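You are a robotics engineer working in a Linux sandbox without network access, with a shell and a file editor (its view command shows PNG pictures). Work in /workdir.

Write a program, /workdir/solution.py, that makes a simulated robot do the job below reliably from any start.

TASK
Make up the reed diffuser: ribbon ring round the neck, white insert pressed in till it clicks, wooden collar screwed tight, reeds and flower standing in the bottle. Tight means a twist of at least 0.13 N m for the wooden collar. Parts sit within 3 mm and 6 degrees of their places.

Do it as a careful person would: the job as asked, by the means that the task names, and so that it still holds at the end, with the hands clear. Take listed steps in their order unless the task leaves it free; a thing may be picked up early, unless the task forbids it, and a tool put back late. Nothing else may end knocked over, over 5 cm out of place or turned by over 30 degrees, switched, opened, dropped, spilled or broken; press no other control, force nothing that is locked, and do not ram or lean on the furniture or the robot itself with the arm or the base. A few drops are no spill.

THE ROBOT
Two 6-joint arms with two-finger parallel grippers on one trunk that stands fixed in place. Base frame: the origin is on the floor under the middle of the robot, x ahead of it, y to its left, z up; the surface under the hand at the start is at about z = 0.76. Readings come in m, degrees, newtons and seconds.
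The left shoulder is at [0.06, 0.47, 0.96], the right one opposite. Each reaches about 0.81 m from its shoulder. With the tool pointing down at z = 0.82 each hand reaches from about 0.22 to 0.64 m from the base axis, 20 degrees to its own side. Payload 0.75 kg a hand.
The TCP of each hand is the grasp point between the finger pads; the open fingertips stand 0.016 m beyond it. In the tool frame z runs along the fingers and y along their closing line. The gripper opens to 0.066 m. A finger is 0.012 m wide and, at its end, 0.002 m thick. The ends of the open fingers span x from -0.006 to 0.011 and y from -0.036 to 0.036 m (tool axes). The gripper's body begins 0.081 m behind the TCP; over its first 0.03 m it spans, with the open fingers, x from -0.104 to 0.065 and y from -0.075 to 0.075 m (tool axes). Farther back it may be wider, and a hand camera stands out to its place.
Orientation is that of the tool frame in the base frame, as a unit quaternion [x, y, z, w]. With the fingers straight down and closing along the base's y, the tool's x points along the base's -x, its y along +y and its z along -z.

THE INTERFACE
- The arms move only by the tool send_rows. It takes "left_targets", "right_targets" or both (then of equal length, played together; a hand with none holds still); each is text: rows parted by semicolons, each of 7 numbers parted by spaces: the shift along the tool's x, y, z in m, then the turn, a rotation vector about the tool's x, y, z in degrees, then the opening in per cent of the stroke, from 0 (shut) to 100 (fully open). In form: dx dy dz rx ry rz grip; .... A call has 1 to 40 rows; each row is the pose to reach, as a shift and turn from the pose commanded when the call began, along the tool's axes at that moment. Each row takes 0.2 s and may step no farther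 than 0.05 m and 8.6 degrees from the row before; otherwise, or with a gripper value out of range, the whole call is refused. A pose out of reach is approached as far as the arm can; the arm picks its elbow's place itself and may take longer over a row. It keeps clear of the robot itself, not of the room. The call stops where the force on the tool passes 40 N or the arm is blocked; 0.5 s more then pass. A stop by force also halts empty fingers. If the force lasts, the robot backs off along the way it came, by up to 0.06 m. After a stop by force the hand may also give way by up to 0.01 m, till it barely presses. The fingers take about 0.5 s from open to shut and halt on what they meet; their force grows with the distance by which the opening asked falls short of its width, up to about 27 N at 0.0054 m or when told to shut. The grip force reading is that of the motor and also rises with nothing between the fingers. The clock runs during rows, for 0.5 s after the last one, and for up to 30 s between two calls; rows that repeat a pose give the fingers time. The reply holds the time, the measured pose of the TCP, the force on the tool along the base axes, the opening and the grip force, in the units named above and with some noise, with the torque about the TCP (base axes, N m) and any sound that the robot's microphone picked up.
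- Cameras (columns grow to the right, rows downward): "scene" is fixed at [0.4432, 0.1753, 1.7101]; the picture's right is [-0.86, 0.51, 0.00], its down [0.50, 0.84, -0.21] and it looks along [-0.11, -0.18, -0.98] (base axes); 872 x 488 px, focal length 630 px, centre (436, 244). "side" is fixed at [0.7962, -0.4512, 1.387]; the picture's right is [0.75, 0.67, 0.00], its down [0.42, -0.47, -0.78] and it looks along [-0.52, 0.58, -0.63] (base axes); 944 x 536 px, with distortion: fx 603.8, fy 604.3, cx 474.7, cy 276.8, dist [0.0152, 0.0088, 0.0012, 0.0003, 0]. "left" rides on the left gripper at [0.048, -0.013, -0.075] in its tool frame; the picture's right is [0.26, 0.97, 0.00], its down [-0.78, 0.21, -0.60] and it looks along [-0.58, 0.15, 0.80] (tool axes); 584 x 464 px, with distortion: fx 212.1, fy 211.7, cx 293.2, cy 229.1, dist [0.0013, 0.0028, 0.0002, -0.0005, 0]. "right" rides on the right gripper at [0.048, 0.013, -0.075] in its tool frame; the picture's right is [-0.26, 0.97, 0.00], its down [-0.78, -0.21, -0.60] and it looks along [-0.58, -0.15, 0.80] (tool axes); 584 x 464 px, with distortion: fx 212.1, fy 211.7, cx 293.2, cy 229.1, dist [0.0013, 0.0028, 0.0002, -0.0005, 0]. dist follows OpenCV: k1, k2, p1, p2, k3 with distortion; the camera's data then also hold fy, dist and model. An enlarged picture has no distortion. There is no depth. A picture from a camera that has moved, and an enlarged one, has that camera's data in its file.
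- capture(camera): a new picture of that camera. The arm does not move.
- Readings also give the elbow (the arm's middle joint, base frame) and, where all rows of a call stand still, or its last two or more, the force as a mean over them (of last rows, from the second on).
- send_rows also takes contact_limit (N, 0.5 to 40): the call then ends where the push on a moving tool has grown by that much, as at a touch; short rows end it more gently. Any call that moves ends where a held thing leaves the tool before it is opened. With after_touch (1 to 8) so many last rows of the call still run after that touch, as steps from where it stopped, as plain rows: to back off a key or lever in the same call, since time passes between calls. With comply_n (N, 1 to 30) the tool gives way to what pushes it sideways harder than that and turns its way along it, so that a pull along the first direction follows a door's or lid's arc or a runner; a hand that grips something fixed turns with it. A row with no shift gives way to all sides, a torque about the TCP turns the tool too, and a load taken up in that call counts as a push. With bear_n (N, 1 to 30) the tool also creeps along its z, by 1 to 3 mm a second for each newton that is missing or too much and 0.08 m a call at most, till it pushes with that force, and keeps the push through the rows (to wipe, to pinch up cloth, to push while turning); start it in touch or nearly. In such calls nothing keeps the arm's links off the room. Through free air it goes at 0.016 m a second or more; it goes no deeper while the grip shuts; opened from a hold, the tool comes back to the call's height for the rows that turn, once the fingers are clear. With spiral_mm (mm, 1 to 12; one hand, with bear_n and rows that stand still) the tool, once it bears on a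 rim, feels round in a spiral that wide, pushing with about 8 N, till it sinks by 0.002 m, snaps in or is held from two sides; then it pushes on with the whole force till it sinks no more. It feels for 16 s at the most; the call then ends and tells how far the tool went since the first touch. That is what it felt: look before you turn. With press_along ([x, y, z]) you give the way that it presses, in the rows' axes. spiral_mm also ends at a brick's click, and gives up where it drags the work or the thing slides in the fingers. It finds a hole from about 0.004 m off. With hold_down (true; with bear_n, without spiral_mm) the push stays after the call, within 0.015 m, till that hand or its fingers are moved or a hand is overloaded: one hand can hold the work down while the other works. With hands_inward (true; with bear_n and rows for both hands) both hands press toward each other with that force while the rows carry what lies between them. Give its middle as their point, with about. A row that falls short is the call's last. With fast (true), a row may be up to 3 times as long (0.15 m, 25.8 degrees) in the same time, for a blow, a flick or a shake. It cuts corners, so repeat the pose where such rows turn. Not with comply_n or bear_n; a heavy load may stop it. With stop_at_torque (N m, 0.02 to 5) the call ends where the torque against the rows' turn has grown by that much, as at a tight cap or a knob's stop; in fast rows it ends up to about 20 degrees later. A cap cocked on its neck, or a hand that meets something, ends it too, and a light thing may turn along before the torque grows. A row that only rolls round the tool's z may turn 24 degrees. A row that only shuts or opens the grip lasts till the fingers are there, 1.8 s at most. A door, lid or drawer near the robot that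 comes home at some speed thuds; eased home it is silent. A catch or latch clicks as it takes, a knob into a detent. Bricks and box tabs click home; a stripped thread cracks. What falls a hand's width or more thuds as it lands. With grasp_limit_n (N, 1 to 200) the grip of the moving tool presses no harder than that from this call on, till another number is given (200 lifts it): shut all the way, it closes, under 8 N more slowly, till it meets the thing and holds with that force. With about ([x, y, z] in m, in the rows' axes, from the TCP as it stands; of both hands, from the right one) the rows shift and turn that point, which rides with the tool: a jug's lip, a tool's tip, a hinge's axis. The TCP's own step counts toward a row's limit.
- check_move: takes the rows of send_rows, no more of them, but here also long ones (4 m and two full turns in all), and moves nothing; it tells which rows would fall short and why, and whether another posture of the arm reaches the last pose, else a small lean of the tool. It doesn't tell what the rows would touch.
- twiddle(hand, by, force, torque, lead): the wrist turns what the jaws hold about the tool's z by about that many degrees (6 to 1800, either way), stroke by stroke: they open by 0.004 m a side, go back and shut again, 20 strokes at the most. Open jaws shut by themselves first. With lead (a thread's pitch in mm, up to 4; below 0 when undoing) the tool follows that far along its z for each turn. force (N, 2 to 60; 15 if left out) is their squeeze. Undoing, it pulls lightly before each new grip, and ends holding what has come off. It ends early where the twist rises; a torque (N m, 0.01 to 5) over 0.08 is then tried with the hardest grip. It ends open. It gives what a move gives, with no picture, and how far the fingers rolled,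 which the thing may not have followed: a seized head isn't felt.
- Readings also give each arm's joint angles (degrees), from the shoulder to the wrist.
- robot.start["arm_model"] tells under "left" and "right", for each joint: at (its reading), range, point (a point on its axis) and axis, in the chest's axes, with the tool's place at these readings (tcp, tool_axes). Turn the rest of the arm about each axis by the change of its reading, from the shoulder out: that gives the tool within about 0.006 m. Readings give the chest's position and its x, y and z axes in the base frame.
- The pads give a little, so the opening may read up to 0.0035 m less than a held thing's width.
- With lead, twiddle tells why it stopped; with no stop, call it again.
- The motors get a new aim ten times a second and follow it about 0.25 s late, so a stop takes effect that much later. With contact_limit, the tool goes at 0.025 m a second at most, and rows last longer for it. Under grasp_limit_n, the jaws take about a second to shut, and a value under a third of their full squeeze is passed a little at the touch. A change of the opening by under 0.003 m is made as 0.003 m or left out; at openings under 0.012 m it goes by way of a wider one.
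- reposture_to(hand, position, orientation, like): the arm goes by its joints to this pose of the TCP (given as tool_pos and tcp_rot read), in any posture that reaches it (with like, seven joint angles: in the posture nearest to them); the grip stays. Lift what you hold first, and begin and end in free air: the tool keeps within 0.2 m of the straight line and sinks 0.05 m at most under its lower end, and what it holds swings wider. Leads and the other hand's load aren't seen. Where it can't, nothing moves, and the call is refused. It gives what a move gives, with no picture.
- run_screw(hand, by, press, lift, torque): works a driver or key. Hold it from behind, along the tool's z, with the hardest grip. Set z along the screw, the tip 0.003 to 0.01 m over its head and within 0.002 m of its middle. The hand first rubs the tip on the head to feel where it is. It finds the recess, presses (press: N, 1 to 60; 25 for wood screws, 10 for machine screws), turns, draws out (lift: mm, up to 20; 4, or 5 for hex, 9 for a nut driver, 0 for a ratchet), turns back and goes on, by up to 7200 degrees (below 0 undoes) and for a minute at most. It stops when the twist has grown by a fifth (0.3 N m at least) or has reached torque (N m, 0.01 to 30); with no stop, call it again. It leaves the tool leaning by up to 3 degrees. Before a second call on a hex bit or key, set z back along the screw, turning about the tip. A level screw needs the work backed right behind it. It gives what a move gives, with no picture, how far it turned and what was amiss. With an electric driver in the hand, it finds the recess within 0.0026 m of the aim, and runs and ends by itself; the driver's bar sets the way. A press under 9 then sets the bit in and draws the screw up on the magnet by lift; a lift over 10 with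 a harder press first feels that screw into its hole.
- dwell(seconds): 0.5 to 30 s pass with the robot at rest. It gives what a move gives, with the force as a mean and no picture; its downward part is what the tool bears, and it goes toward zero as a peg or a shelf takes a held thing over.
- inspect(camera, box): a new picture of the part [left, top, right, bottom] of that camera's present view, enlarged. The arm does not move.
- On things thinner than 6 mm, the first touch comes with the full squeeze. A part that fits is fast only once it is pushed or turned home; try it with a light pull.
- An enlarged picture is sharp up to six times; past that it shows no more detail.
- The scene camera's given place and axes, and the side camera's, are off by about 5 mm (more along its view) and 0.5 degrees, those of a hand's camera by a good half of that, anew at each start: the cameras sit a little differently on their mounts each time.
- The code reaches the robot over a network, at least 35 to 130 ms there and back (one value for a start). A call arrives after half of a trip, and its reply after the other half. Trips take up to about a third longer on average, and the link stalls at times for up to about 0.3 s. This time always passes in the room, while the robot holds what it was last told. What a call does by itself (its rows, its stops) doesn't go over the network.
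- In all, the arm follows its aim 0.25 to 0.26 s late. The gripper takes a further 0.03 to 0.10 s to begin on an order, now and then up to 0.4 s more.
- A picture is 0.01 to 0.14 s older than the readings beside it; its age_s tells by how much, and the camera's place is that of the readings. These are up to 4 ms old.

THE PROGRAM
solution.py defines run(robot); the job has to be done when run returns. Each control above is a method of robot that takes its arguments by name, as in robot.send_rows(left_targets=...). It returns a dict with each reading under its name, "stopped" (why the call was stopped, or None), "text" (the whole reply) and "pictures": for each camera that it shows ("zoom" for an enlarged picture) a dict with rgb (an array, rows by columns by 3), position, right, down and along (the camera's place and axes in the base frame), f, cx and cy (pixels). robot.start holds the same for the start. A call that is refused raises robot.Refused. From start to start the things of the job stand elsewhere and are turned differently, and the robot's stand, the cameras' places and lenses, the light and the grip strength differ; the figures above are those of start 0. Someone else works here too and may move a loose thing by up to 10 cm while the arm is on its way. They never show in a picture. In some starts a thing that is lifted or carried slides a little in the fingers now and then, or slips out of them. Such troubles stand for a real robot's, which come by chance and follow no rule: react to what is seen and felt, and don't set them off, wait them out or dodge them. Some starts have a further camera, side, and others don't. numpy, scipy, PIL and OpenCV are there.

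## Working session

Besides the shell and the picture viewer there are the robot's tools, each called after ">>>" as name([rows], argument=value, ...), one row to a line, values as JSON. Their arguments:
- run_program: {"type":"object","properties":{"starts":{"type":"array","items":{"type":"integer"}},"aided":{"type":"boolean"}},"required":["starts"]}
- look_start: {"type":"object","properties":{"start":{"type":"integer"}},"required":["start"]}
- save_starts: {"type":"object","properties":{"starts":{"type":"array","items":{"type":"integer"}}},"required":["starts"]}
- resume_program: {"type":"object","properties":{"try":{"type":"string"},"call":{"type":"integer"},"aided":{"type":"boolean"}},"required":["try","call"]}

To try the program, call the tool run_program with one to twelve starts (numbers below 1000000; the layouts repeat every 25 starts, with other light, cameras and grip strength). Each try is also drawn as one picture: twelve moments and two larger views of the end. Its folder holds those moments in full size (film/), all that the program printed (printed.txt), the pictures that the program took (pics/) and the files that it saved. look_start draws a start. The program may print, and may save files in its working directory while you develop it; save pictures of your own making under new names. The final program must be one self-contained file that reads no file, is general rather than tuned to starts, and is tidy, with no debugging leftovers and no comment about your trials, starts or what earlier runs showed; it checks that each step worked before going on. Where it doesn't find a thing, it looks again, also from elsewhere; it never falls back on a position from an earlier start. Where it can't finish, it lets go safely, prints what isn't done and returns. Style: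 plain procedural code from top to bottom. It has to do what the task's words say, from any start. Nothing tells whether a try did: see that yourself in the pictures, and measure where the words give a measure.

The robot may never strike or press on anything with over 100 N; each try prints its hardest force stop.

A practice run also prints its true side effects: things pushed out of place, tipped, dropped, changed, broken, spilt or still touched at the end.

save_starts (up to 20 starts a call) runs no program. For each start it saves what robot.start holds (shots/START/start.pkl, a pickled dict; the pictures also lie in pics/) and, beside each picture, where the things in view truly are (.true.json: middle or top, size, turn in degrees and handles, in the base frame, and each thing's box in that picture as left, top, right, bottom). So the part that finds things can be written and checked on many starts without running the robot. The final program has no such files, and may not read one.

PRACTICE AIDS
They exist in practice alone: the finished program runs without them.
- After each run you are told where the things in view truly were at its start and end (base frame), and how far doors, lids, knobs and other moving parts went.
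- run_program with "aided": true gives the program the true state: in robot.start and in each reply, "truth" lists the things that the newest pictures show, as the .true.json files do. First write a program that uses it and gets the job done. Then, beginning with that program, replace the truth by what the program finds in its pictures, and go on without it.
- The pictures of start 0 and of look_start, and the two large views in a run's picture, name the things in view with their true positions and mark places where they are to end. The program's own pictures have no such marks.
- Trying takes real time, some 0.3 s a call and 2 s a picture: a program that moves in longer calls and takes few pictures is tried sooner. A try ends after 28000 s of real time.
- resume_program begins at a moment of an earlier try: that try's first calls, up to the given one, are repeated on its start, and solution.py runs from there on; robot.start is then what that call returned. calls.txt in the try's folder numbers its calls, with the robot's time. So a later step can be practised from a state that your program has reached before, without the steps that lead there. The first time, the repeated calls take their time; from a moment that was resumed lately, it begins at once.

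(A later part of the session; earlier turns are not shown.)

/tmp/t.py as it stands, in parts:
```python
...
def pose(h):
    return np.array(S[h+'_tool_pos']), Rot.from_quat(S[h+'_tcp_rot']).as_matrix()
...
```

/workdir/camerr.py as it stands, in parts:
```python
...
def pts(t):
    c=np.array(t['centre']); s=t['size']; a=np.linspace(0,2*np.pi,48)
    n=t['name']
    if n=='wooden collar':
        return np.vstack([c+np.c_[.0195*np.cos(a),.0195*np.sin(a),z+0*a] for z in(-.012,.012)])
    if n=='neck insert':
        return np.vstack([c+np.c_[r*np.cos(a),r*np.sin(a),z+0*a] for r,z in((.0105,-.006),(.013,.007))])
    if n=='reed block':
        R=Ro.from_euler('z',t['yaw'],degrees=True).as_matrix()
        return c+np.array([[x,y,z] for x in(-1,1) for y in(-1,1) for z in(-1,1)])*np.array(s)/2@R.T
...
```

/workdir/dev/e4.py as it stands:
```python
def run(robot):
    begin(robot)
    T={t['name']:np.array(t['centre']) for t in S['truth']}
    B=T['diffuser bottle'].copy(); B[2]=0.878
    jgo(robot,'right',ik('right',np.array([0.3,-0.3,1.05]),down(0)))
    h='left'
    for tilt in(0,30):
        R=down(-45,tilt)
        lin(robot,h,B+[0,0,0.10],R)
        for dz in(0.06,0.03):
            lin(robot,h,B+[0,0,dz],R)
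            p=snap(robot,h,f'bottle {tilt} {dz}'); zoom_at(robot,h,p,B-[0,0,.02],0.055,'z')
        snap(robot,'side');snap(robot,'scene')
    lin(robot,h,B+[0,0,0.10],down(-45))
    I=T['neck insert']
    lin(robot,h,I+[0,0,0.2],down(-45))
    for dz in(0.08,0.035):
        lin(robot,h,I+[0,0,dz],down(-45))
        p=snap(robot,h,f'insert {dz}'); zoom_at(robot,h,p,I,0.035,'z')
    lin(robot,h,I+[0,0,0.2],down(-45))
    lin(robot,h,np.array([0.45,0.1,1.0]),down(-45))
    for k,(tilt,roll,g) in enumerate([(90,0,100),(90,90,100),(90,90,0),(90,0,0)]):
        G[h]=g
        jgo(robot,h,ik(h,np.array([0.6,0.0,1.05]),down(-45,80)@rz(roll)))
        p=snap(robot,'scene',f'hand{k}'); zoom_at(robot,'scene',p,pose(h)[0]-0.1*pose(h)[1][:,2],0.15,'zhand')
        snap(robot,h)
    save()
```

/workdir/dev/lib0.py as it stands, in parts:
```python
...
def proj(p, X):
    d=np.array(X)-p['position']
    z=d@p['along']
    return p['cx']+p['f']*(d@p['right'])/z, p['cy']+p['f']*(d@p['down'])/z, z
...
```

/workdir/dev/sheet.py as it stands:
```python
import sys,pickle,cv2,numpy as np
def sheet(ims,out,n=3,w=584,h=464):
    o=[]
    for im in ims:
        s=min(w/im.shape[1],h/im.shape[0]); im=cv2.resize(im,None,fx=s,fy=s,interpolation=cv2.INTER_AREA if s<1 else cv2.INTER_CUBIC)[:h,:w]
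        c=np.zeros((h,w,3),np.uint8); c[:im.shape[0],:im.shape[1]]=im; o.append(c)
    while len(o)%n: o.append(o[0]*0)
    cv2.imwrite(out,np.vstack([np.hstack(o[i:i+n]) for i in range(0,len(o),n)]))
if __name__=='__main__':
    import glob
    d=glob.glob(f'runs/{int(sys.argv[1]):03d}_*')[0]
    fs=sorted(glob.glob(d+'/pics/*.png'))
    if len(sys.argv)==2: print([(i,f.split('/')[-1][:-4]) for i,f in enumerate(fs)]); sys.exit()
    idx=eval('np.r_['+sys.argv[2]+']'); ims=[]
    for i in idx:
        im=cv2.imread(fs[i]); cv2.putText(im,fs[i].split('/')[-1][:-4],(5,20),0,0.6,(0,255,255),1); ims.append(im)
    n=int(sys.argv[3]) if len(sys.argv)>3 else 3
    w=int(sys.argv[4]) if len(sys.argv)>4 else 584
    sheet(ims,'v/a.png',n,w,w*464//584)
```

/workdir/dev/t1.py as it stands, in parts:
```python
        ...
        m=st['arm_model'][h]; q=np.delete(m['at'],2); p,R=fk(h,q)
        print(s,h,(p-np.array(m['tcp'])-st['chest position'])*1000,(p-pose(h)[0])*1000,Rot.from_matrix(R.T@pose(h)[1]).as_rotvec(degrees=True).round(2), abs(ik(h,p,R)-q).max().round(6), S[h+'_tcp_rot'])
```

View /workdir/v/a.png

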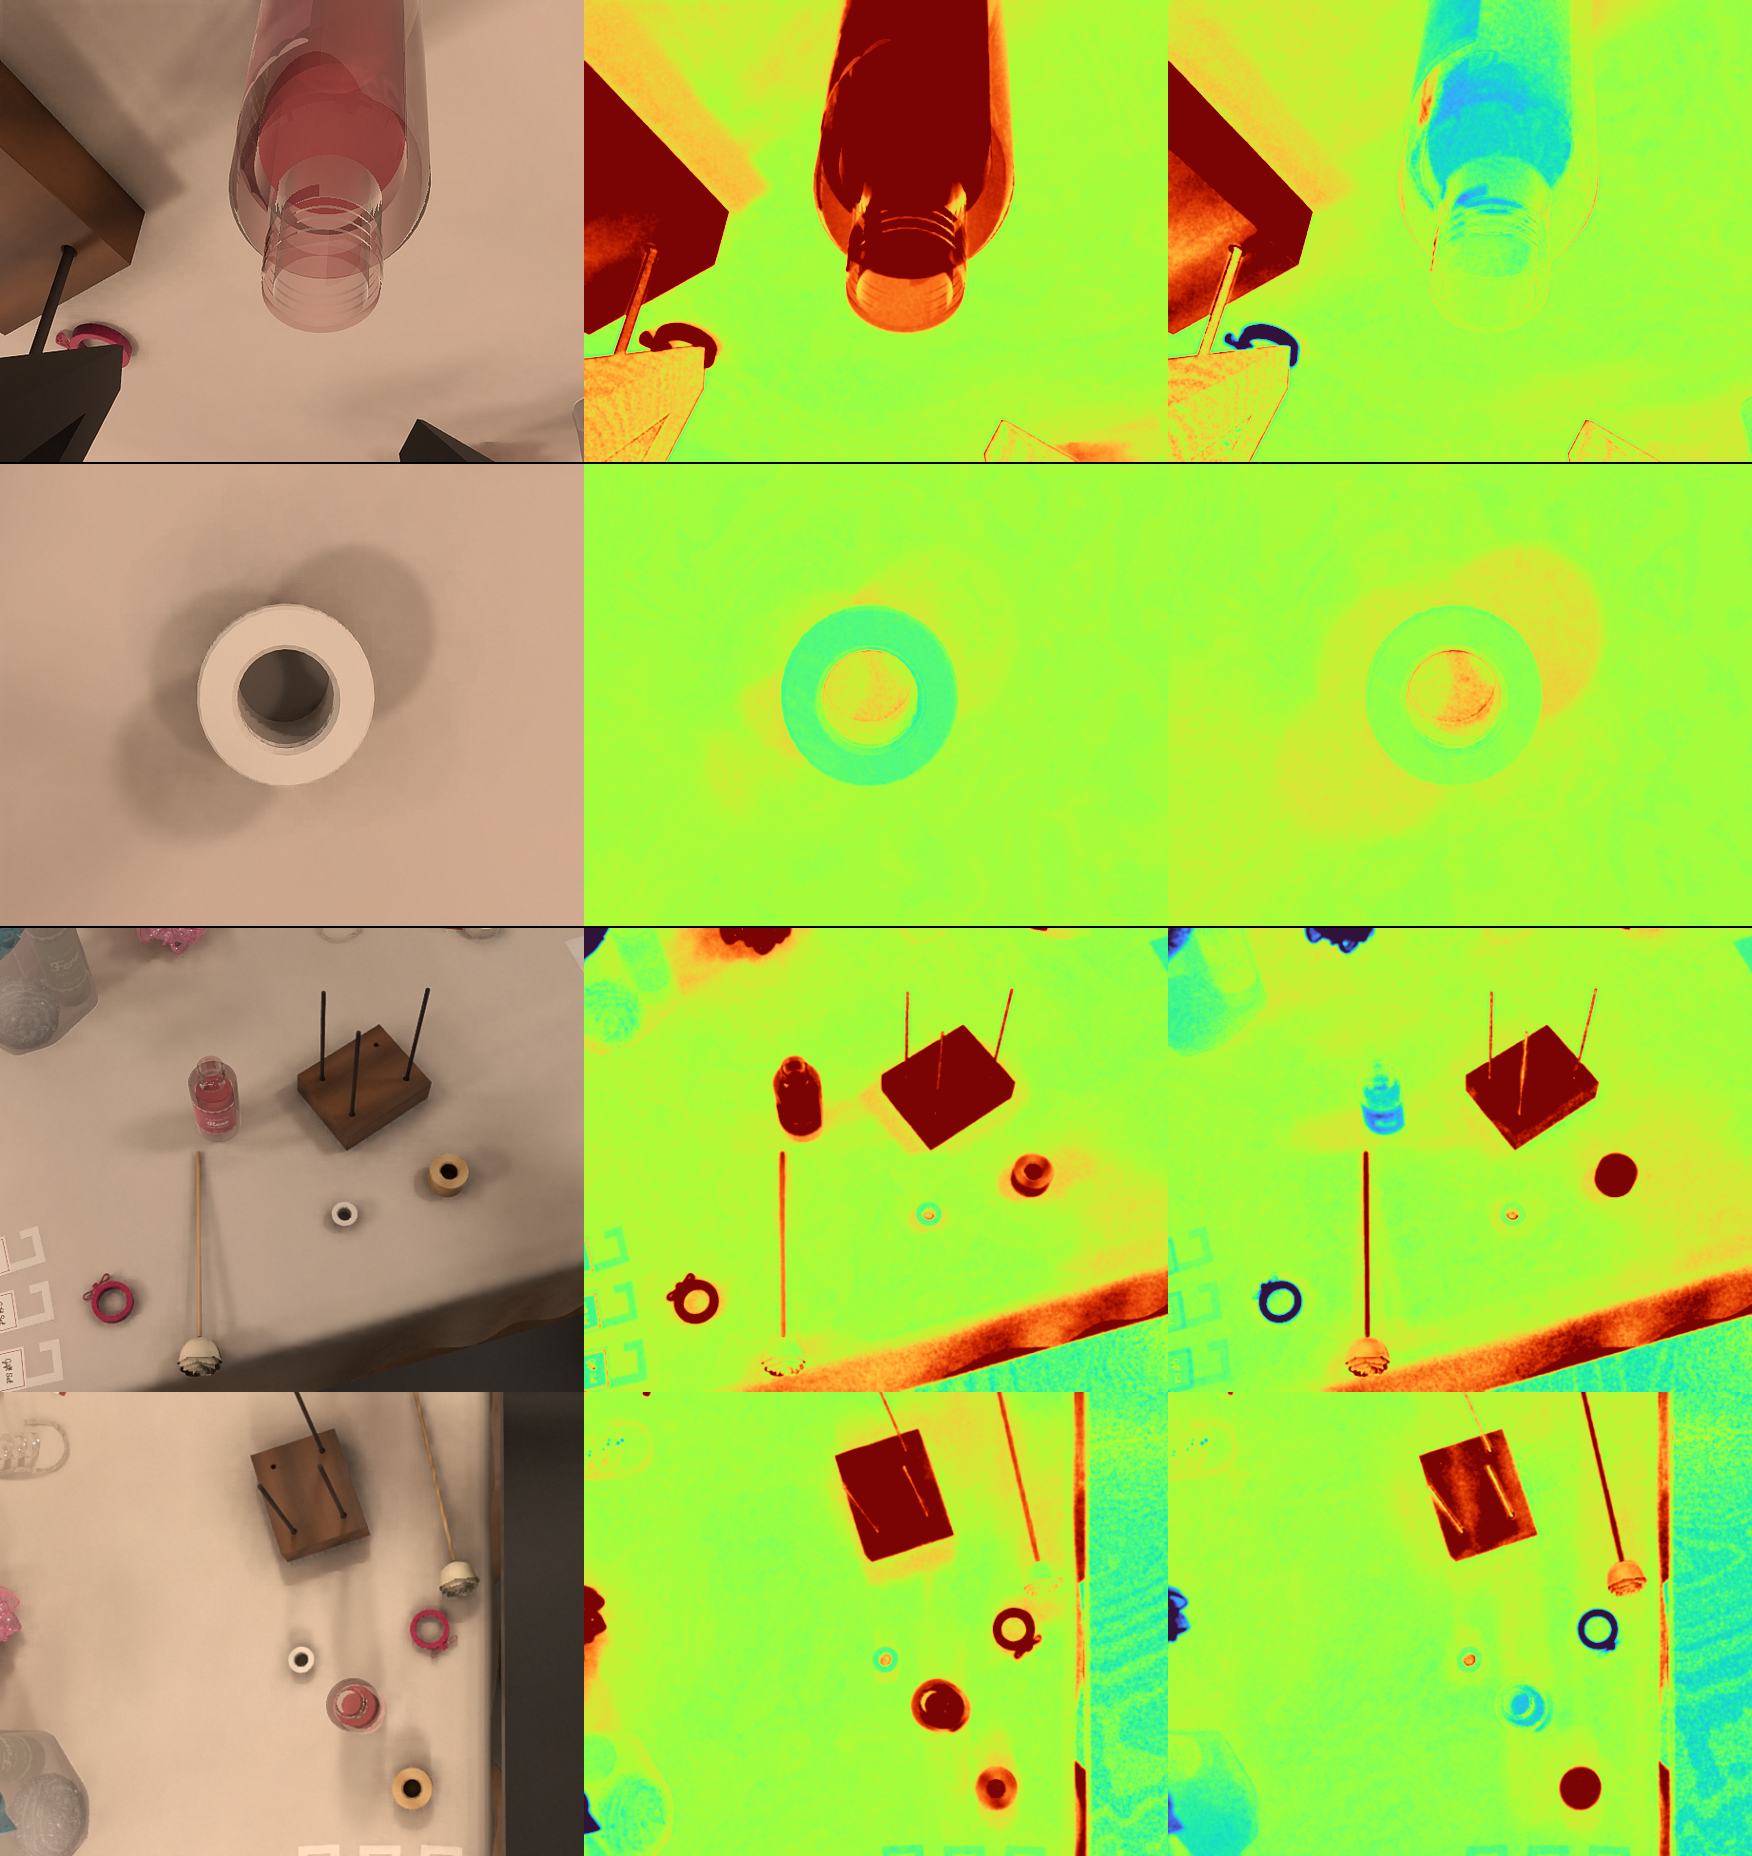

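```bash
cd /workdir; cat > /tmp/a.py <<'E'
import cv2,numpy as np,sys,json
sys.path.insert(0,'dev'); from sheet import sheet
exec(open('dev/lib0.py').read())
def load(f):
    p={k:(np.array(v) if isinstance(v,list) else v) for k,v in json.load(open(f+'.json')).items()}; p['rgb']=cv2.imread(f+'.png')[:,:,::-1]; return p
ims=[]
# scene zooms: rectify on the top plane, 0.06 mm/px
for n,c,off in(('004',[0.516,-0.139,0.769],0),('008',[0.497,0.21,0.773],0),('010',[0.338,0.009,0.784],0)):
    p=load(f'runs/002_start0/pics/{n}_zoom')
    yy,xx=np.mgrid[-400:400,-400:400]*1e-4
    X=np.stack([xx,-yy,0*xx],-1)+c; u,v,_=proj(p,X); im=cv2.remap(p['rgb'][:,:,::-1],u.astype('f4'),v.astype('f4'),2)
    g=cv2.GaussianBlur(im.astype('f4'),(0,0),1.5); m=np.sqrt((cv2.Sobel(g,5,1,0)**2+cv2.Sobel(g,5,0,1)**2).sum(2))
    r={'004':200,'008':130,'010':195}[n]; k=np.zeros((501,501),'f4'); cv2.circle(k,(250,250),r,1,3)
    cy,cx=np.unravel_index(np.argmax(cv2.filter2D(np.minimum(m,40),-1,k,borderType=0)),m.shape)
    im=cv2.getRectSubPix(im,(560,560),(float(cx),float(cy)))
    pol=cv2.warpPolar(im,(560,560),(279.5,279.5),280,cv2.INTER_CUBIC)
    for q in range(0,28,2): cv2.line(pol,(q*20,0),(q*20,12),(0,255,0)); cv2.putText(pol,str(q),(q*20-4,25),0,0.35,(0,255,0)); cv2.line(pol,(q*20,270),(q*20,290),(0,255,0))
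    ims+=[im,pol]
sheet(ims[::2]+ims[1::2],'v/a.png',3,560,560)
E
python3 /tmp/a.py
```

```text
(no output)
```

View /workdir/v/a.png

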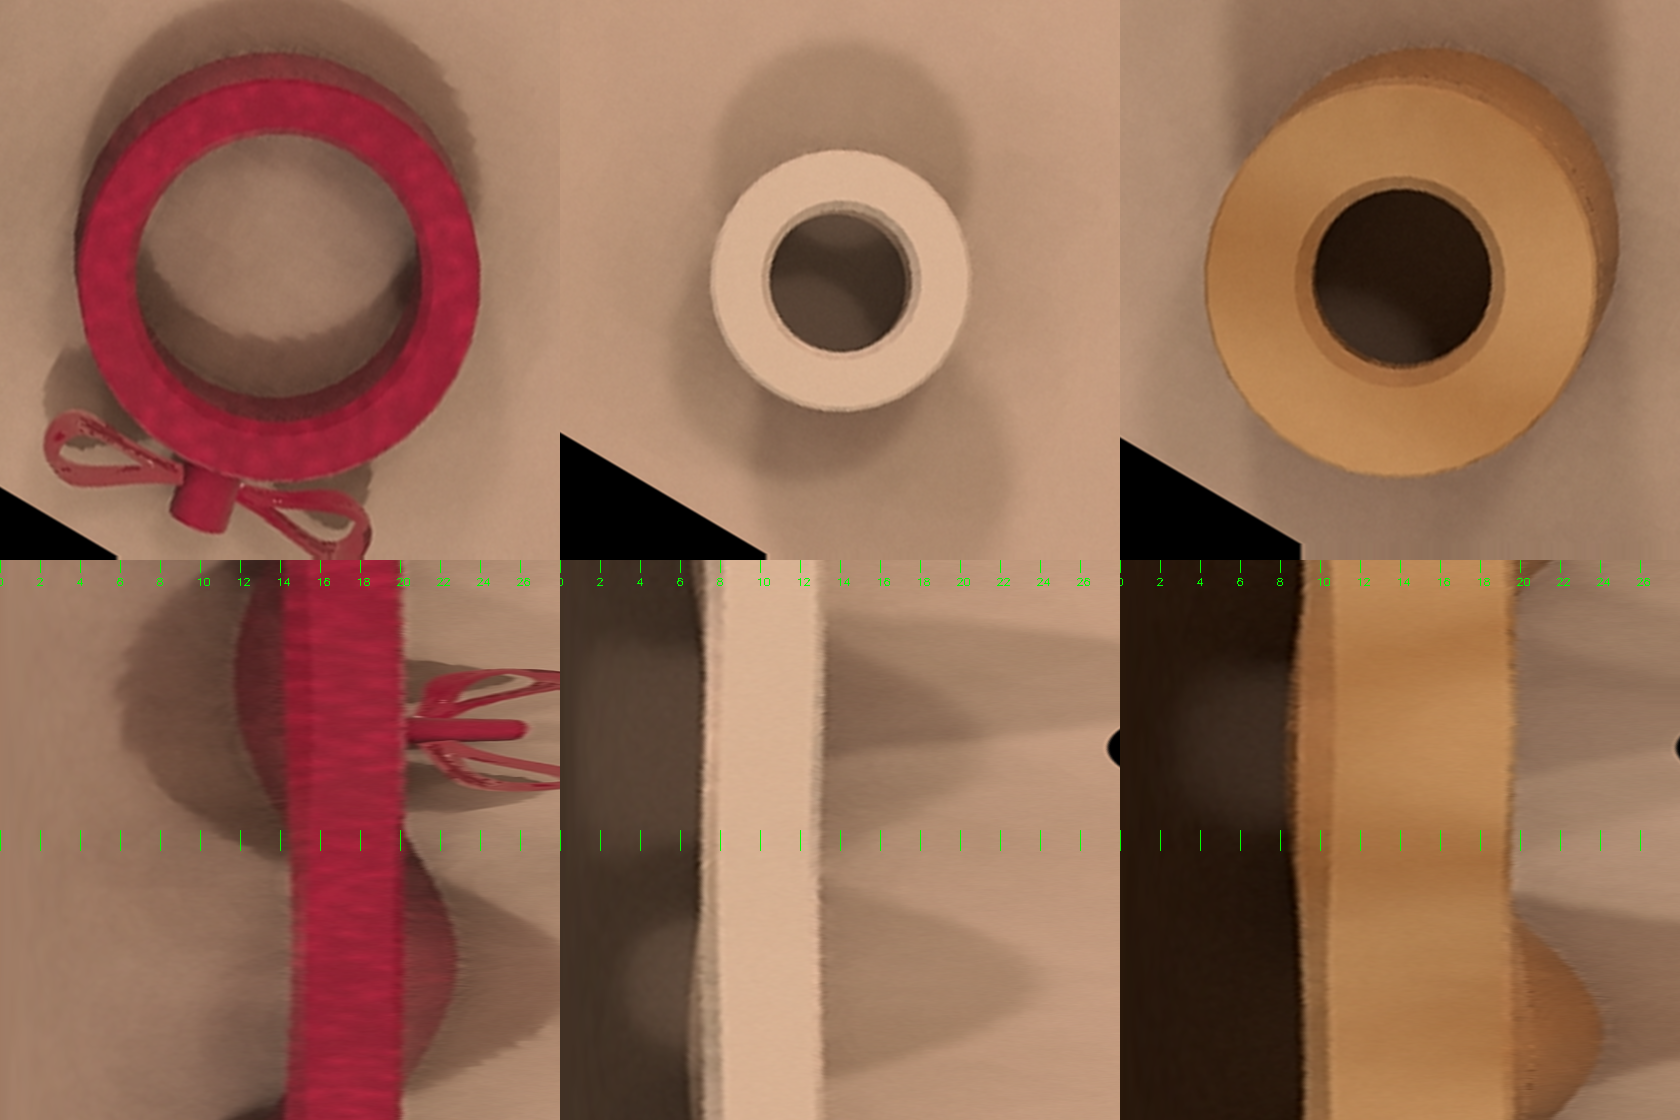

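```bash
cd /workdir; mkdir -p src; cat > src/p1_base.py <<'E'
"""Make up the reed diffuser: ribbon ring, insert, collar, reeds and flower.

The scene camera maps the table, the hand cameras calibrate the arms and measure every
grasp and every fit, and each step is checked in pictures before the next one begins.
Lengths are in metres, angles in degrees, all in the base frame unless a name says otherwise.
"""
from types import SimpleNamespace as Record

import cv2
import numpy as np
from scipy.ndimage import gaussian_filter1d
from scipy.optimize import least_squares
from scipy.spatial.transform import Rotation

X, Y, Z = np.eye(3)
TABLE = 0.76

# Round parts as stacks of cylinders (radius, bottom, top), and the radii of their holes.
SHOULDER, MOUTH = 0.090, 0.118
STACK = {
    "ring": [(0.020, 0.0, 0.009)],
    "insert": [(0.0103, 0.0, 0.011), (0.013, 0.011, 0.013)],
    "collar": [(0.0195, 0.0, 0.024)],
    "bottle": [(0.024, 0.0, SHOULDER), (0.013, SHOULDER, MOUTH)],
}
HOLE = {"ring": 0.0144, "insert": 0.007, "collar": 0.009}
BLOCK = np.array([0.110, 0.090, 0.034])
REED_HOLES = [np.array([x, y, 0.0]) for x in (-0.038, 0.038) for y in (-0.026, 0.026)]
REED, STEM, HEAD, STICK_RADIUS = 0.190, 0.200, 0.036, 0.002


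# ---------------------------------------------------------------- geometry

def norm(v):
    return np.linalg.norm(v, axis=-1)


def unit(v):
    return v / np.maximum(norm(v), 1e-12)[..., None]


def angle_between(a, b):
    return np.degrees(np.arccos(np.clip(np.sum(unit(a) * unit(b), axis=-1), -1, 1)))


def turn(axis, degrees):
    """Rotation matrices about the x, y or z axis (0, 1, 2), one for each angle."""
    a = np.radians(degrees)
    i, j = (axis + 1) % 3, (axis + 2) % 3
    m = np.zeros(np.shape(a) + (3, 3))
    m[..., axis, axis] = 1
    m[..., i, i] = m[..., j, j] = np.cos(a)
    m[..., j, i] = np.sin(a)
    m[..., i, j] = -m[..., j, i]
    return m


def spin(vector):
    """Rotation matrix of a rotation vector in radians."""
    return Rotation.from_rotvec(vector).as_matrix()


def swing(a, b):
    """The smallest rotation that takes direction a to direction b."""
    return spin(unit(np.cross(a, b)) * np.radians(angle_between(a, b)))


def heading(v):
    return np.degrees(np.arctan2(v[..., 1], v[..., 0]))


def circle(radius, z, count=72):
    a = np.linspace(0, 2 * np.pi, count, endpoint=False)
    return np.stack([radius * np.cos(a), radius * np.sin(a), np.full(count, z)], axis=1)


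def line(a, b, count):
    return a + np.linspace(0, 1, count)[:, None] * (b - a)

E
cat > src/p2_vision.py <<'E'

# ---------------------------------------------------------------- pictures

# Colour channels, on pictures scaled so that the cloth is (1, 1, 1).
LIGHT, PINK, YELLOW = np.array([1, 1, 1]) / 3, np.array([1, -2, 1]), np.array([0.5, 0.5, -1])


def make_view(picture, eye, axes, white=None):
    """A distortion-free picture, balanced on the cloth, with the camera's place and axes."""
    rgb = picture["rgb"].astype(np.float32)
    focal = np.array([picture["f"], picture.get("fy", picture["f"])])
    centre = np.array([picture["cx"], picture["cy"]]) - 0.5
    if "dist" in picture:
        matrix = np.array([[focal[0], 0, centre[0]], [0, focal[1], centre[1]], [0, 0, 1]])
        rgb = cv2.undistort(rgb, matrix, np.asarray(picture["dist"], float))
    if white is None:
        pixels = rgb[::3, ::3].reshape(-1, 3)
        blue = pixels[:, 2]
        white = np.median(pixels[blue >= 0.7 * np.percentile(blue, 95)], axis=0)
    return Record(image=rgb / white.astype(np.float32), white=white, eye=eye, axes=axes,
                  focal=focal, centre=centre, size=np.array(rgb.shape[1::-1]))


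def project(view, points):
    local = (points - view.eye) @ view.axes
    return local[..., :2] / np.maximum(local[..., 2:], 1e-4) * view.focal + view.centre


def ray(view, pixels):
    flat = (pixels - view.centre) / view.focal
    return unit(np.concatenate([flat, np.ones_like(flat[..., :1])], axis=-1) @ view.axes.T)


def in_view(view, pixels, border=2):
    return np.all((pixels >= border) & (pixels <= view.size - 1 - border), axis=-1)


def sample(image, pixels, outside=0.0):
    """Picture values at an array of pixels of any shape."""
    shape = pixels.shape[:-1]
    grid = np.clip(pixels, -1e4, 1e4).astype(np.float32).reshape(shape[0], -1, 2)
    values = cv2.remap(image, grid, None, cv2.INTER_LINEAR, borderValue=(outside,) * 3)
    return values.reshape(shape + image.shape[2:])


def ramp(value, low, high):
    return np.clip((value - low) / (high - low), 0, 1).astype(np.float32)


def colour_masks(image):
    """How much each pixel looks like each material, from 0 to 1."""
    log = np.log(np.maximum(image, 0) + 0.03)
    red, yellow = log[..., 0] - log[..., 1], log[..., 1] - log[..., 2]
    light = image.mean(axis=-1)
    lit = ramp(light, 0.10, 0.16)
    return Record(
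        light=light,
        ribbon=ramp(red - yellow, 1.0, 1.5) * lit,
        liquid=ramp(red - yellow, 0.25, 0.4) * ramp(red - yellow, 1.5, 1.1) * ramp(yellow, 0.12, 0.04) * lit,
        pine=ramp(yellow, 0.10, 0.2) * ramp(light, 0.42, 0.55) * ramp(red - yellow, 0.1, 0.0),
        walnut=ramp(red + yellow, 0.15, 0.3) * ramp(yellow, -0.02, 0.06) * ramp(light, 0.62, 0.5),
        cloth=ramp(np.hypot(red, yellow), 0.2, 0.12) * ramp(light, 0.4, 0.55),
        white=ramp(np.hypot(red, yellow), 0.16, 0.1) * ramp(light, 0.6, 0.9),
        dark=ramp(light, 0.65, 0.4))


# ---------------------------------------------------------------- finding things roughly

GRID = 0.0015


def table_grid(low=(0.12, -0.48), high=(0.72, 0.48)):
    x, y = np.meshgrid(np.arange(low[0], high[0], GRID), np.arange(low[1], high[1], GRID), indexing="ij")
    return np.stack([x, y, np.zeros_like(x)], axis=-1)


def level_masks(view, grid, z):
    """The colour masks of a view, laid out on the level plane at height z."""
    return colour_masks(sample(view.image, project(view, grid + z * Z), outside=0.0))


def kernel_points(reach):
    steps = np.arange(-round(reach / GRID), round(reach / GRID) + 1) * GRID
    return np.stack(np.meshgrid(steps, steps, indexing="ij"), axis=-1)


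def mean_under(mask, kernel):
    kernel = kernel.astype(np.float32)
    return cv2.filter2D(mask, -1, kernel / kernel.sum(), borderType=cv2.BORDER_CONSTANT)


def band(mask, inner, outer):
    """Mean of a mask over the annulus round each place."""
    radius = norm(kernel_points(outer))
    return mean_under(mask, (radius >= inner) & (radius <= outer))


def peaks(score, least, count):
    """Indices of the best separate maxima of a score map."""
    score, found = score.copy(), []
    while len(found) < count and score.max() > least:
        i, j = np.unravel_index(np.argmax(score), score.shape)
        found.append((i, j))
        score[max(i - 12, 0):i + 13, max(j - 12, 0):j + 13] = -1
    return found


def spot(view, name, grid, base=TABLE):
    """Likely poses of a thing that stands on the plane at height base, best first."""
    yaw = np.zeros(grid.shape[:2])
    if name == "ring":
        m = level_masks(view, grid, base + 0.005).ribbon
        score = band(m, 0.015, 0.0195) - band(m, 0, 0.008) - band(m, 0.028, 0.034)
    elif name == "insert":
        m = level_masks(view, grid, base + 0.013)
        rim = band(m.white, 0.008, 0.012)
        hole = band(m.light, 0, 0.005) / np.maximum(band(m.light, 0.008, 0.012), 0.1)
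        score = rim ** 2 * ramp(hole, 0.9, 0.45) * (1 - band(m.dark, 0.017, 0.024))
    elif name == "collar":
        m = level_masks(view, grid, base + 0.024)
        score = band(m.pine, 0.011, 0.018) * band(m.dark, 0, 0.007) - band(m.pine, 0.032, 0.038)
    elif name == "bottle":
        masks = [level_masks(view, grid, base + z).liquid for z in (0.02, 0.04, 0.06)]
        score = np.mean([band(m, 0, 0.018) - band(m, 0.034, 0.044) for m in masks], axis=0)
    else:
        m = level_masks(view, grid, base + 0.8 * BLOCK[2])
        yaws, scores = np.arange(0, 180, 7.5), []
        for a in yaws:
            beyond = np.max(np.abs(kernel_points(0.095) @ turn(2, a)[:2, :2]) - BLOCK[:2] / 2, axis=-1)
            scores.append(mean_under(m.walnut, beyond < 0) * mean_under(m.cloth, (beyond > 0.004) & (beyond < 0.016)))
        score, yaw = np.max(scores, axis=0), yaws[np.argmax(scores, axis=0)]
    return [Record(name=name, place=grid[k] + base * Z, axes=turn(2, yaw[k]), score=float(score[k]))
            for k in peaks(score, 0.2, 3)]


# ---------------------------------------------------------------- fitting outlines

def crosses(eye, points, cylinders, reach):
    """Whether the sight lines to the points, up to reach times as far, pass through a cylinder."""
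    d = points - eye
    a, b = np.maximum(np.sum(d[:, :2] ** 2, axis=1), 1e-12), d[:, :2] @ eye[:2]
    dz = np.where(np.abs(d[:, 2]) < 1e-9, 1e-9, d[:, 2])
    hit = np.zeros(len(points), bool)
    for radius, bottom, top in cylinders:
        root = b * b - a * (eye[:2] @ eye[:2] - (radius - 3e-5) ** 2)
        half = np.sqrt(np.maximum(root, 0))
        t0, t1 = (bottom + 3e-5 - eye[2]) / dz, (top - 3e-5 - eye[2]) / dz
        enter = np.maximum((-b - half) / a, np.minimum(t0, t1))
        leave = np.minimum(np.minimum((half - b) / a, np.maximum(t0, t1)), reach)
        hit |= (root > 0) & (enter < leave) & (leave > 0)
    return hit


def contour(points, tangents, inward, channel, least, full):
    """Edge points that are higher in a colour channel on their inward side, by least to full."""
    rows = np.ones((len(points), 1))
    return np.hstack([points, rows * tangents, rows * inward, rows * channel, rows * least, rows * full])


def round_edge(points, sign, *colour):
    out = unit(points * [1, 1, 0])
    return contour(points, np.cross(Z, out), -sign * out, *colour)


def silhouette(eye, cylinders, *colour):
    """The outline of a stack of cylinders against what lies behind it."""
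    parts = []
    for radius, bottom, top in cylinders:
        for z in (bottom, top):
            rim = circle(radius, z, 96)
            rim = rim[~crosses(eye, rim, cylinders, np.inf)]
            parts.append(round_edge(rim, 1, *colour))
        if norm(eye[:2]) > radius * 1.02:
            spread = np.degrees(np.arccos(radius / norm(eye[:2])))
            for side in (-1, 1):
                out = turn(2, heading(eye) + side * spread)[:, 0]
                count = max(int((top - bottom) / 0.002), 3)
                edge = line(radius * out + bottom * Z, radius * out + top * Z, count)[1:-1]
                parts.append(contour(edge[~crosses(eye, edge, cylinders, np.inf)], Z, -out, *colour))
    return np.vstack(parts)


def near_side(eye, rim, least=0.0):
    return rim[unit(rim[:, :2]) @ unit(eye[:2]) > least]


def through(eye, rim, z, radius):
    """The points of a rim whose sight lines pass inside the circle of that radius at height z."""
    t = (z - eye[2]) / (rim[:, 2:] - eye[2])
    return rim[norm((eye + t * (rim - eye))[:, :2]) < radius]


def outline(name, eye):
    """The edges of a thing that show from an eye, both in the thing's own frame."""
    if name == "block":
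        return block_outline(eye)
    stack, top = STACK[name], STACK[name][-1][2]
    if name == "bottle":
        return silhouette(eye, stack, PINK, 0.025, 0.10)
    hole = HOLE[name]
    if name == "ring":
        upper, lower = circle(hole, top - 0.001), circle(hole, 0.001)
        inner = np.vstack([through(eye, upper, 0.001, hole), through(eye, lower, top - 0.001, hole)])
        return np.vstack([silhouette(eye, stack, PINK, 0.12, 0.4), round_edge(inner, -1, PINK, 0.12, 0.4)])
    if name == "collar":
        mouth = circle(hole, top - 0.0015)
        mouth = through(eye, mouth, top, hole + 0.0015)
        return np.vstack([silhouette(eye, stack, YELLOW, 0.04, 0.2), round_edge(mouth, -1, LIGHT, 0.1, 0.6)])
    mouth = near_side(eye, through(eye, circle(hole, top - 0.001), top, hole + 0.001), -0.2)
    return np.vstack([round_edge(circle(0.0128, top, 96), 1, LIGHT, 0.03, 0.6), round_edge(mouth, -1, LIGHT, 0.1, 0.8)])


def block_outline(eye):
    half, middle, parts = BLOCK / 2, BLOCK[2] / 2 * Z, []
    for k in range(3):
        i, j = (k + 1) % 3, (k + 2) % 3
        for si in (-1, 1):
            for sj in (-1, 1):
                offset = si * half[i] * np.eye(3)[i] + sj * half[j] * np.eye(3)[j]
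                facing = (eye - middle - offset)[[i, j]] * [si, sj] > 0
                if facing[0] != facing[1]:
                    along = 0.92 * half[k] * np.eye(3)[k]
                    edge = line(middle + offset - along, middle + offset + along, int(BLOCK[k] / 0.003))
                    parts.append(contour(edge, np.eye(3)[k], -unit(offset), -LIGHT, 0.12, 1.0))
    return np.vstack(parts)


def find_edges(view, points, tangents, inward, colours, reach, coarse):
    """Look across each contour point for its edge: normals, offsets in pixels, and which were found."""
    pixels = project(view, points)
    along = unit(project(view, points + 1e-4 * tangents) - pixels)
    normal = along[:, ::-1] * [1, -1]
    normal *= np.sign(np.sum(normal * (project(view, points + 1e-4 * inward) - pixels), axis=1))[:, None]
    steps = np.arange(-reach - 4, reach + 4.01, 0.5)
    strip = pixels[:, None, None] + steps[:, None, None] * normal[:, None, None] \
        + np.array([-1.0, 0, 1])[:, None] * along[:, None, None]
    rgb = sample(view.image, strip).mean(axis=2)
    value = np.einsum("nsc,nc->ns", rgb, colours[:, :3])
    if coarse:
        value = np.minimum(value, value.min(axis=1, keepdims=True) + 1.5 * colours[:, 4:])
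    slope = gaussian_filter1d(value, 1.8, axis=1, order=1) * 6
    crest = (slope >= np.roll(slope, 1, axis=1)) & (slope >= np.roll(slope, -1, axis=1)) & (np.abs(steps) <= reach)
    merit = crest * np.minimum(slope, colours[:, 4:]) * np.exp(-0.5 * (steps / reach) ** 2)
    best, rows = np.clip(np.argmax(merit, axis=1), 7, len(steps) - 8), np.arange(len(points))
    a, b, c = slope[rows, best - 1], slope[rows, best], slope[rows, best + 1]
    offset = steps[best] + 0.25 * np.clip((c - a) / np.maximum(2 * b - a - c, 1e-9), -1, 1)
    light = rgb.mean(axis=2)
    black = (light < 0.33) & (np.ptp(rgb, axis=2) < 0.08)
    shaded = colours[:, :3].sum(axis=1) > 0.5
    hidden = (black[rows, best - 7] & ~shaded) | black[rows, best + 7] & (colours[:, 0] > 0)
    usable = in_view(view, pixels, 5) & ~hidden
    return normal, offset, usable & crest[rows, best] & (b > colours[:, 3] * 0.6), usable


def fit(view, thing, reach=0.004, slack=(0.02, 0.02, 0.02), lean=5.0, edges_of=None, hidden=None):
    """Refine a thing's pose until its outline lies on the picture's edges.

    The pose may move by about slack and lean. The result tells which share of the visible
    outline was matched, and how sharply the picture fixes the pose.
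    """
    place, axes = thing.place.copy(), thing.axes.copy()
    prior = np.diag(1 / np.r_[slack, np.radians([lean, lean, 10.0 if thing.name == "block" else 0.01])] ** 2)
    result = Record(**{**vars(thing), "match": 0.0, "count": 0})
    for share in (1, 1, 0.6, 0.35, 0.2, 0, 0):
        edges = (edges_of or outline)(thing.name, (view.eye - place) @ axes)
        points = place + edges[:, :3] @ axes.T
        if hidden is not None:
            keep = ~hidden(points)
            edges, points = edges[keep], points[keep]
        if len(points) < 12:
            return result
        scale = view.focal[0] / np.median(norm(points - view.eye))
        width = max(round(share * reach * scale), 2)
        normal, offset, found, usable = find_edges(
            view, points, edges[:, 3:6] @ axes.T, edges[:, 6:9] @ axes.T, edges[:, 9:], width, share > 0.3)
        if found.sum() < 12:
            return result
        pixels = project(view, points)
        moves = [np.broadcast_to(e, points.shape) for e in np.eye(3)] + [np.cross(e, points - place) for e in axes.T]
        jacobian = np.stack([np.sum((project(view, points + 1e-5 * m) - pixels) * normal, axis=1) for m in moves], 1) / 1e-5
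        gone = np.r_[place - thing.place, Rotation.from_matrix(thing.axes.T @ axes).as_rotvec()]
        step = np.zeros(6)
        for spread in np.array([1, 0.6, 0.4, 0.25, 0.25]) * max(width, 2.5):
            weight = found / (1 + ((offset - jacobian @ step) / spread) ** 2) ** 2 / max(1.5, width / 2) ** 2
            sharp = jacobian.T @ (weight[:, None] * jacobian)
            step = np.linalg.solve(sharp + prior, jacobian.T @ (weight * offset) - prior @ gone)
        place, axes = place + step[:3], axes @ spin(step[3:])
    good = found & (np.abs(offset - jacobian @ step) < max(1.0, 0.00025 * scale))
    vars(result).update(place=place, axes=axes, match=good.sum() / max(usable.sum(), 0.5 * len(points)),
                        count=int(good.sum()), sharp=sharp)
    result.debug = (pixels, pixels + offset[:, None] * normal, good, usable, edges)  #DBG
    return result

E
cat > dev/tools.py <<'E'
import pickle, json, glob, sys, os
sys.path.insert(0,'/workdir/dev')
from sheet import sheet
for f in sorted(glob.glob('/workdir/src/p*.py')): exec(compile(open(f).read(),f,'exec'))
np.set_printoptions(precision=4,suppress=True,linewidth=200)
NAMES={'ring':'ribbon ring','insert':'neck insert','collar':'wooden collar','bottle':'diffuser bottle','block':'reed block','flower':'wood flower'}
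def rawview(p,white=None): return make_view(p,np.array(p['position']),np.c_[p['right'],p['down'],p['along']],white)
def loadpic(f):
    f=f.replace('.png','')
    p={k:(np.array(v) if isinstance(v,list) else v) for k,v in json.load(open(f+'.json')).items()}; p['rgb']=cv2.imread(f+'.png')[:,:,::-1]; return p
def start_truth(s):
    T={}
    for f in glob.glob(f'/workdir/shots/{s%25}/pics/*.true.json'):
        for t in json.load(open(f))['things']:
            for k,n in NAMES.items():
                if t['name']==n: T[k]=t
    return T
def draw(view,fits,scale=1,crop=False):
    im=np.clip(view.image[:,:,::-1]*190,0,255).astype('u1')
    if crop:
        P=np.vstack([f.debug[0] for f in fits if hasattr(f,'debug')] or [view.size[None]/2]); P=np.clip(P,0,view.size-1)
        c=(P.min(0)+P.max(0))/2; r=max(np.ptp(P,axis=0).max()*0.6,15); scale=crop/2/r; o=c-r
    else: o=np.zeros(2)
    im=cv2.warpAffine(im,np.array([[scale,0,-o[0]*scale],[0,scale,-o[1]*scale]]),(crop,crop) if crop else tuple((view.size*scale).astype(int)),flags=cv2.INTER_CUBIC)
    for f in fits:
        if not hasattr(f,'debug'): continue
        for a,b,g,u in zip(*f.debug[:4]):
            cv2.circle(im,tuple(np.round(np.clip((a-o)*scale,-1e4,1e4)*16).astype(int)),18,(0,255,0) if g else (0,0,255) if u else (255,0,0),-1,cv2.LINE_AA,4)
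    return im
def label(im,t):
    cv2.putText(im,t,(4,14),0,0.45,(0,0,0),3); cv2.putText(im,t,(4,14),0,0.45,(0,255,255),1); return im
E
cat > /tmp/a.py <<'E'
exec(open('dev/tools.py').read())
import time
grid=table_grid()
for s in (0,4,6,9):
    L=pickle.load(open(f'runs/007_start{s}/log.pkl','rb')); T=start_truth(s)
    for tag,cam,p,st in L[:3]:
        v=rawview(p); o=''; t=time.time()
        for n in('ring','insert','collar','bottle','block'):
            c=spot(v,n,grid)
            o+=f' | {n} '+' '.join(f'{k.score:.2f}' for k in c)
            if c:
                f=fit(v,c[0],slack=(.02,.02,.0001),lean=0.01); o+=f' m{f.match:.2f} {np.round((f.place-T[n]["centre"])[:2]*1000,1)}'
        print(s,tag,o,round(time.time()-t,1))
E
python3 /tmp/a.py
```

```text
0 scene  | ring 0.72 m0.96 [ -8.9 -13.6] | insert 1.00 0.36 0.35 m1.00 [ -9.8 -12.4] | collar 1.00 0.23 m1.00 [-11.3 -13.6] | bottle 0.83 0.34 0.30 m0.25 [ -9.4 -11.2] | block 0.90 0.69 0.66 m1.00 [-10.7 -14.5] 2.3
0 scenezoom  | ring 0.88 m0.62 [ -8.5 -14.5] | insert 1.00 0.35 0.29 m1.00 [ -9.9 -12.4] | collar 1.00 0.21 m1.00 [-11.2 -13.6] | bottle 0.82 0.38 0.30 m0.72 [-10.1 -13. ] | block 0.90 0.68 0.65 m0.99 [-10.8 -14.4] 1.9
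0 side  | ring 0.72 m0.59 [3.3 3.6] | insert 0.99 0.42 0.40 m1.00 [1.4 3. ] | collar 0.88 m0.96 [1.9 1.1] | bottle 0.80 0.74 0.57 m0.56 [2.3 1.5] | block 0.71 0.68 0.53 m0.17 [ 12.4 -26.4] 2.2
4 scene  | ring 0.72 m0.85 [-2.9 -7.3] | insert 0.99 0.54 0.51 m1.00 [-3.6 -2.9] | collar 0.99 m1.00 [-4.1 -1.7] | bottle 0.88 0.76 0.69 m0.42 [-7.3 -5. ] | block 0.88 0.66 0.65 m0.68 [-5.1 -3.1] 2.0
4 scenezoom  | ring 0.85 m0.62 [-1.7 -6.8] | insert 0.98 0.59 0.56 m1.00 [-3.6 -2.9] | collar 1.00 m0.97 [-4.1 -1.5] | bottle 0.85 0.61 0.56 m0.45 [-7.1 -5.4] | block 0.87 0.66 0.65 m0.49 [-4.9 -3.1] 1.9
4 side  | ring 0.68 m0.55 [-1.8  6.5] | insert 0.98 0.46 0.45 m1.00 [1.9 7.8] | collar 0.99 0.21 m0.98 [2.6 7.6] | bottle 0.85 0.69 0.65 m0.57 [1.6 7. ] | block 0.65 0.56 0.44 m0.98 [2.5 8.1] 2.1
6 scene  | ring 0.64 m0.97 [-2.  -1.4] | insert 0.96 0.36 0.36 m1.00 [-3.4 -4.6] | collar 1.00 m1.00 [-5.5 -1.8] | bottle 0.87 0.35 0.31 m0.36 [-8.7  4.8] | block 0.75 0.61 0.59 m0.78 [-2.4 -3.2] 2.0
6 scenezoom  | ring 0.90 m1.00 [-1.9 -1.4] | insert 0.98 0.37 0.36 m1.00 [-3.4 -4.5] | collar 1.00 m1.00 [-5.7 -1.8] | bottle 0.86 0.35 0.34 m0.87 [-3.8 -2.7] | block 0.76 0.62 0.58 m0.74 [-2.4 -3.3] 2.0
6 side  | ring 0.57 m0.67 [-4.9  5.3] | insert 0.92 0.51 0.42 m1.00 [-6.7  6.2] | collar 0.98 0.27 m1.00 [-7.3  6. ] | bottle 0.81 0.74 0.62 m0.62 [-6.3  6.1] | block 0.65 0.58 0.53 m0.83 [-7.3  7.1] 2.4
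9 scene  | ring 0.59 m1.00 [ 6.  -6.3] | insert 1.00 0.51 0.43 m1.00 [ 5.3 -2.3] | collar 1.00 m1.00 [ 2.7 -1.5] | bottle 0.84 0.70 0.69 m0.46 [ 4.3 -3.2] | block 0.78 0.64 0.62 m0.87 [ 7.1 -4.3] 2.4
9 scenezoom  | ring 0.79 m0.98 [ 6.  -6.2] | insert 1.00 0.21 m1.00 [ 5.4 -2.2] | collar 1.00 m1.00 [ 2.8 -1.5] | bottle 0.84 0.70 0.69 m0.72 [ 3.7 -1.7] | block 0.80 0.63 0.62 m0.63 [ 7.3 -4.1] 2.1
9 side  | ring 0.59 m0.54 [  9.8 -10.2] | insert 0.98 0.38 0.36 m1.00 [ 6.6 -8.1] | collar 0.98 0.28 0.27 m0.90 [  8.6 -11.1] | bottle 0.81 0.77 0.62 m0.42 [ 10.  -10.3] | block 0.62 0.53 0.52 m0.65 [ 8.5 -6.2] 1.9
```

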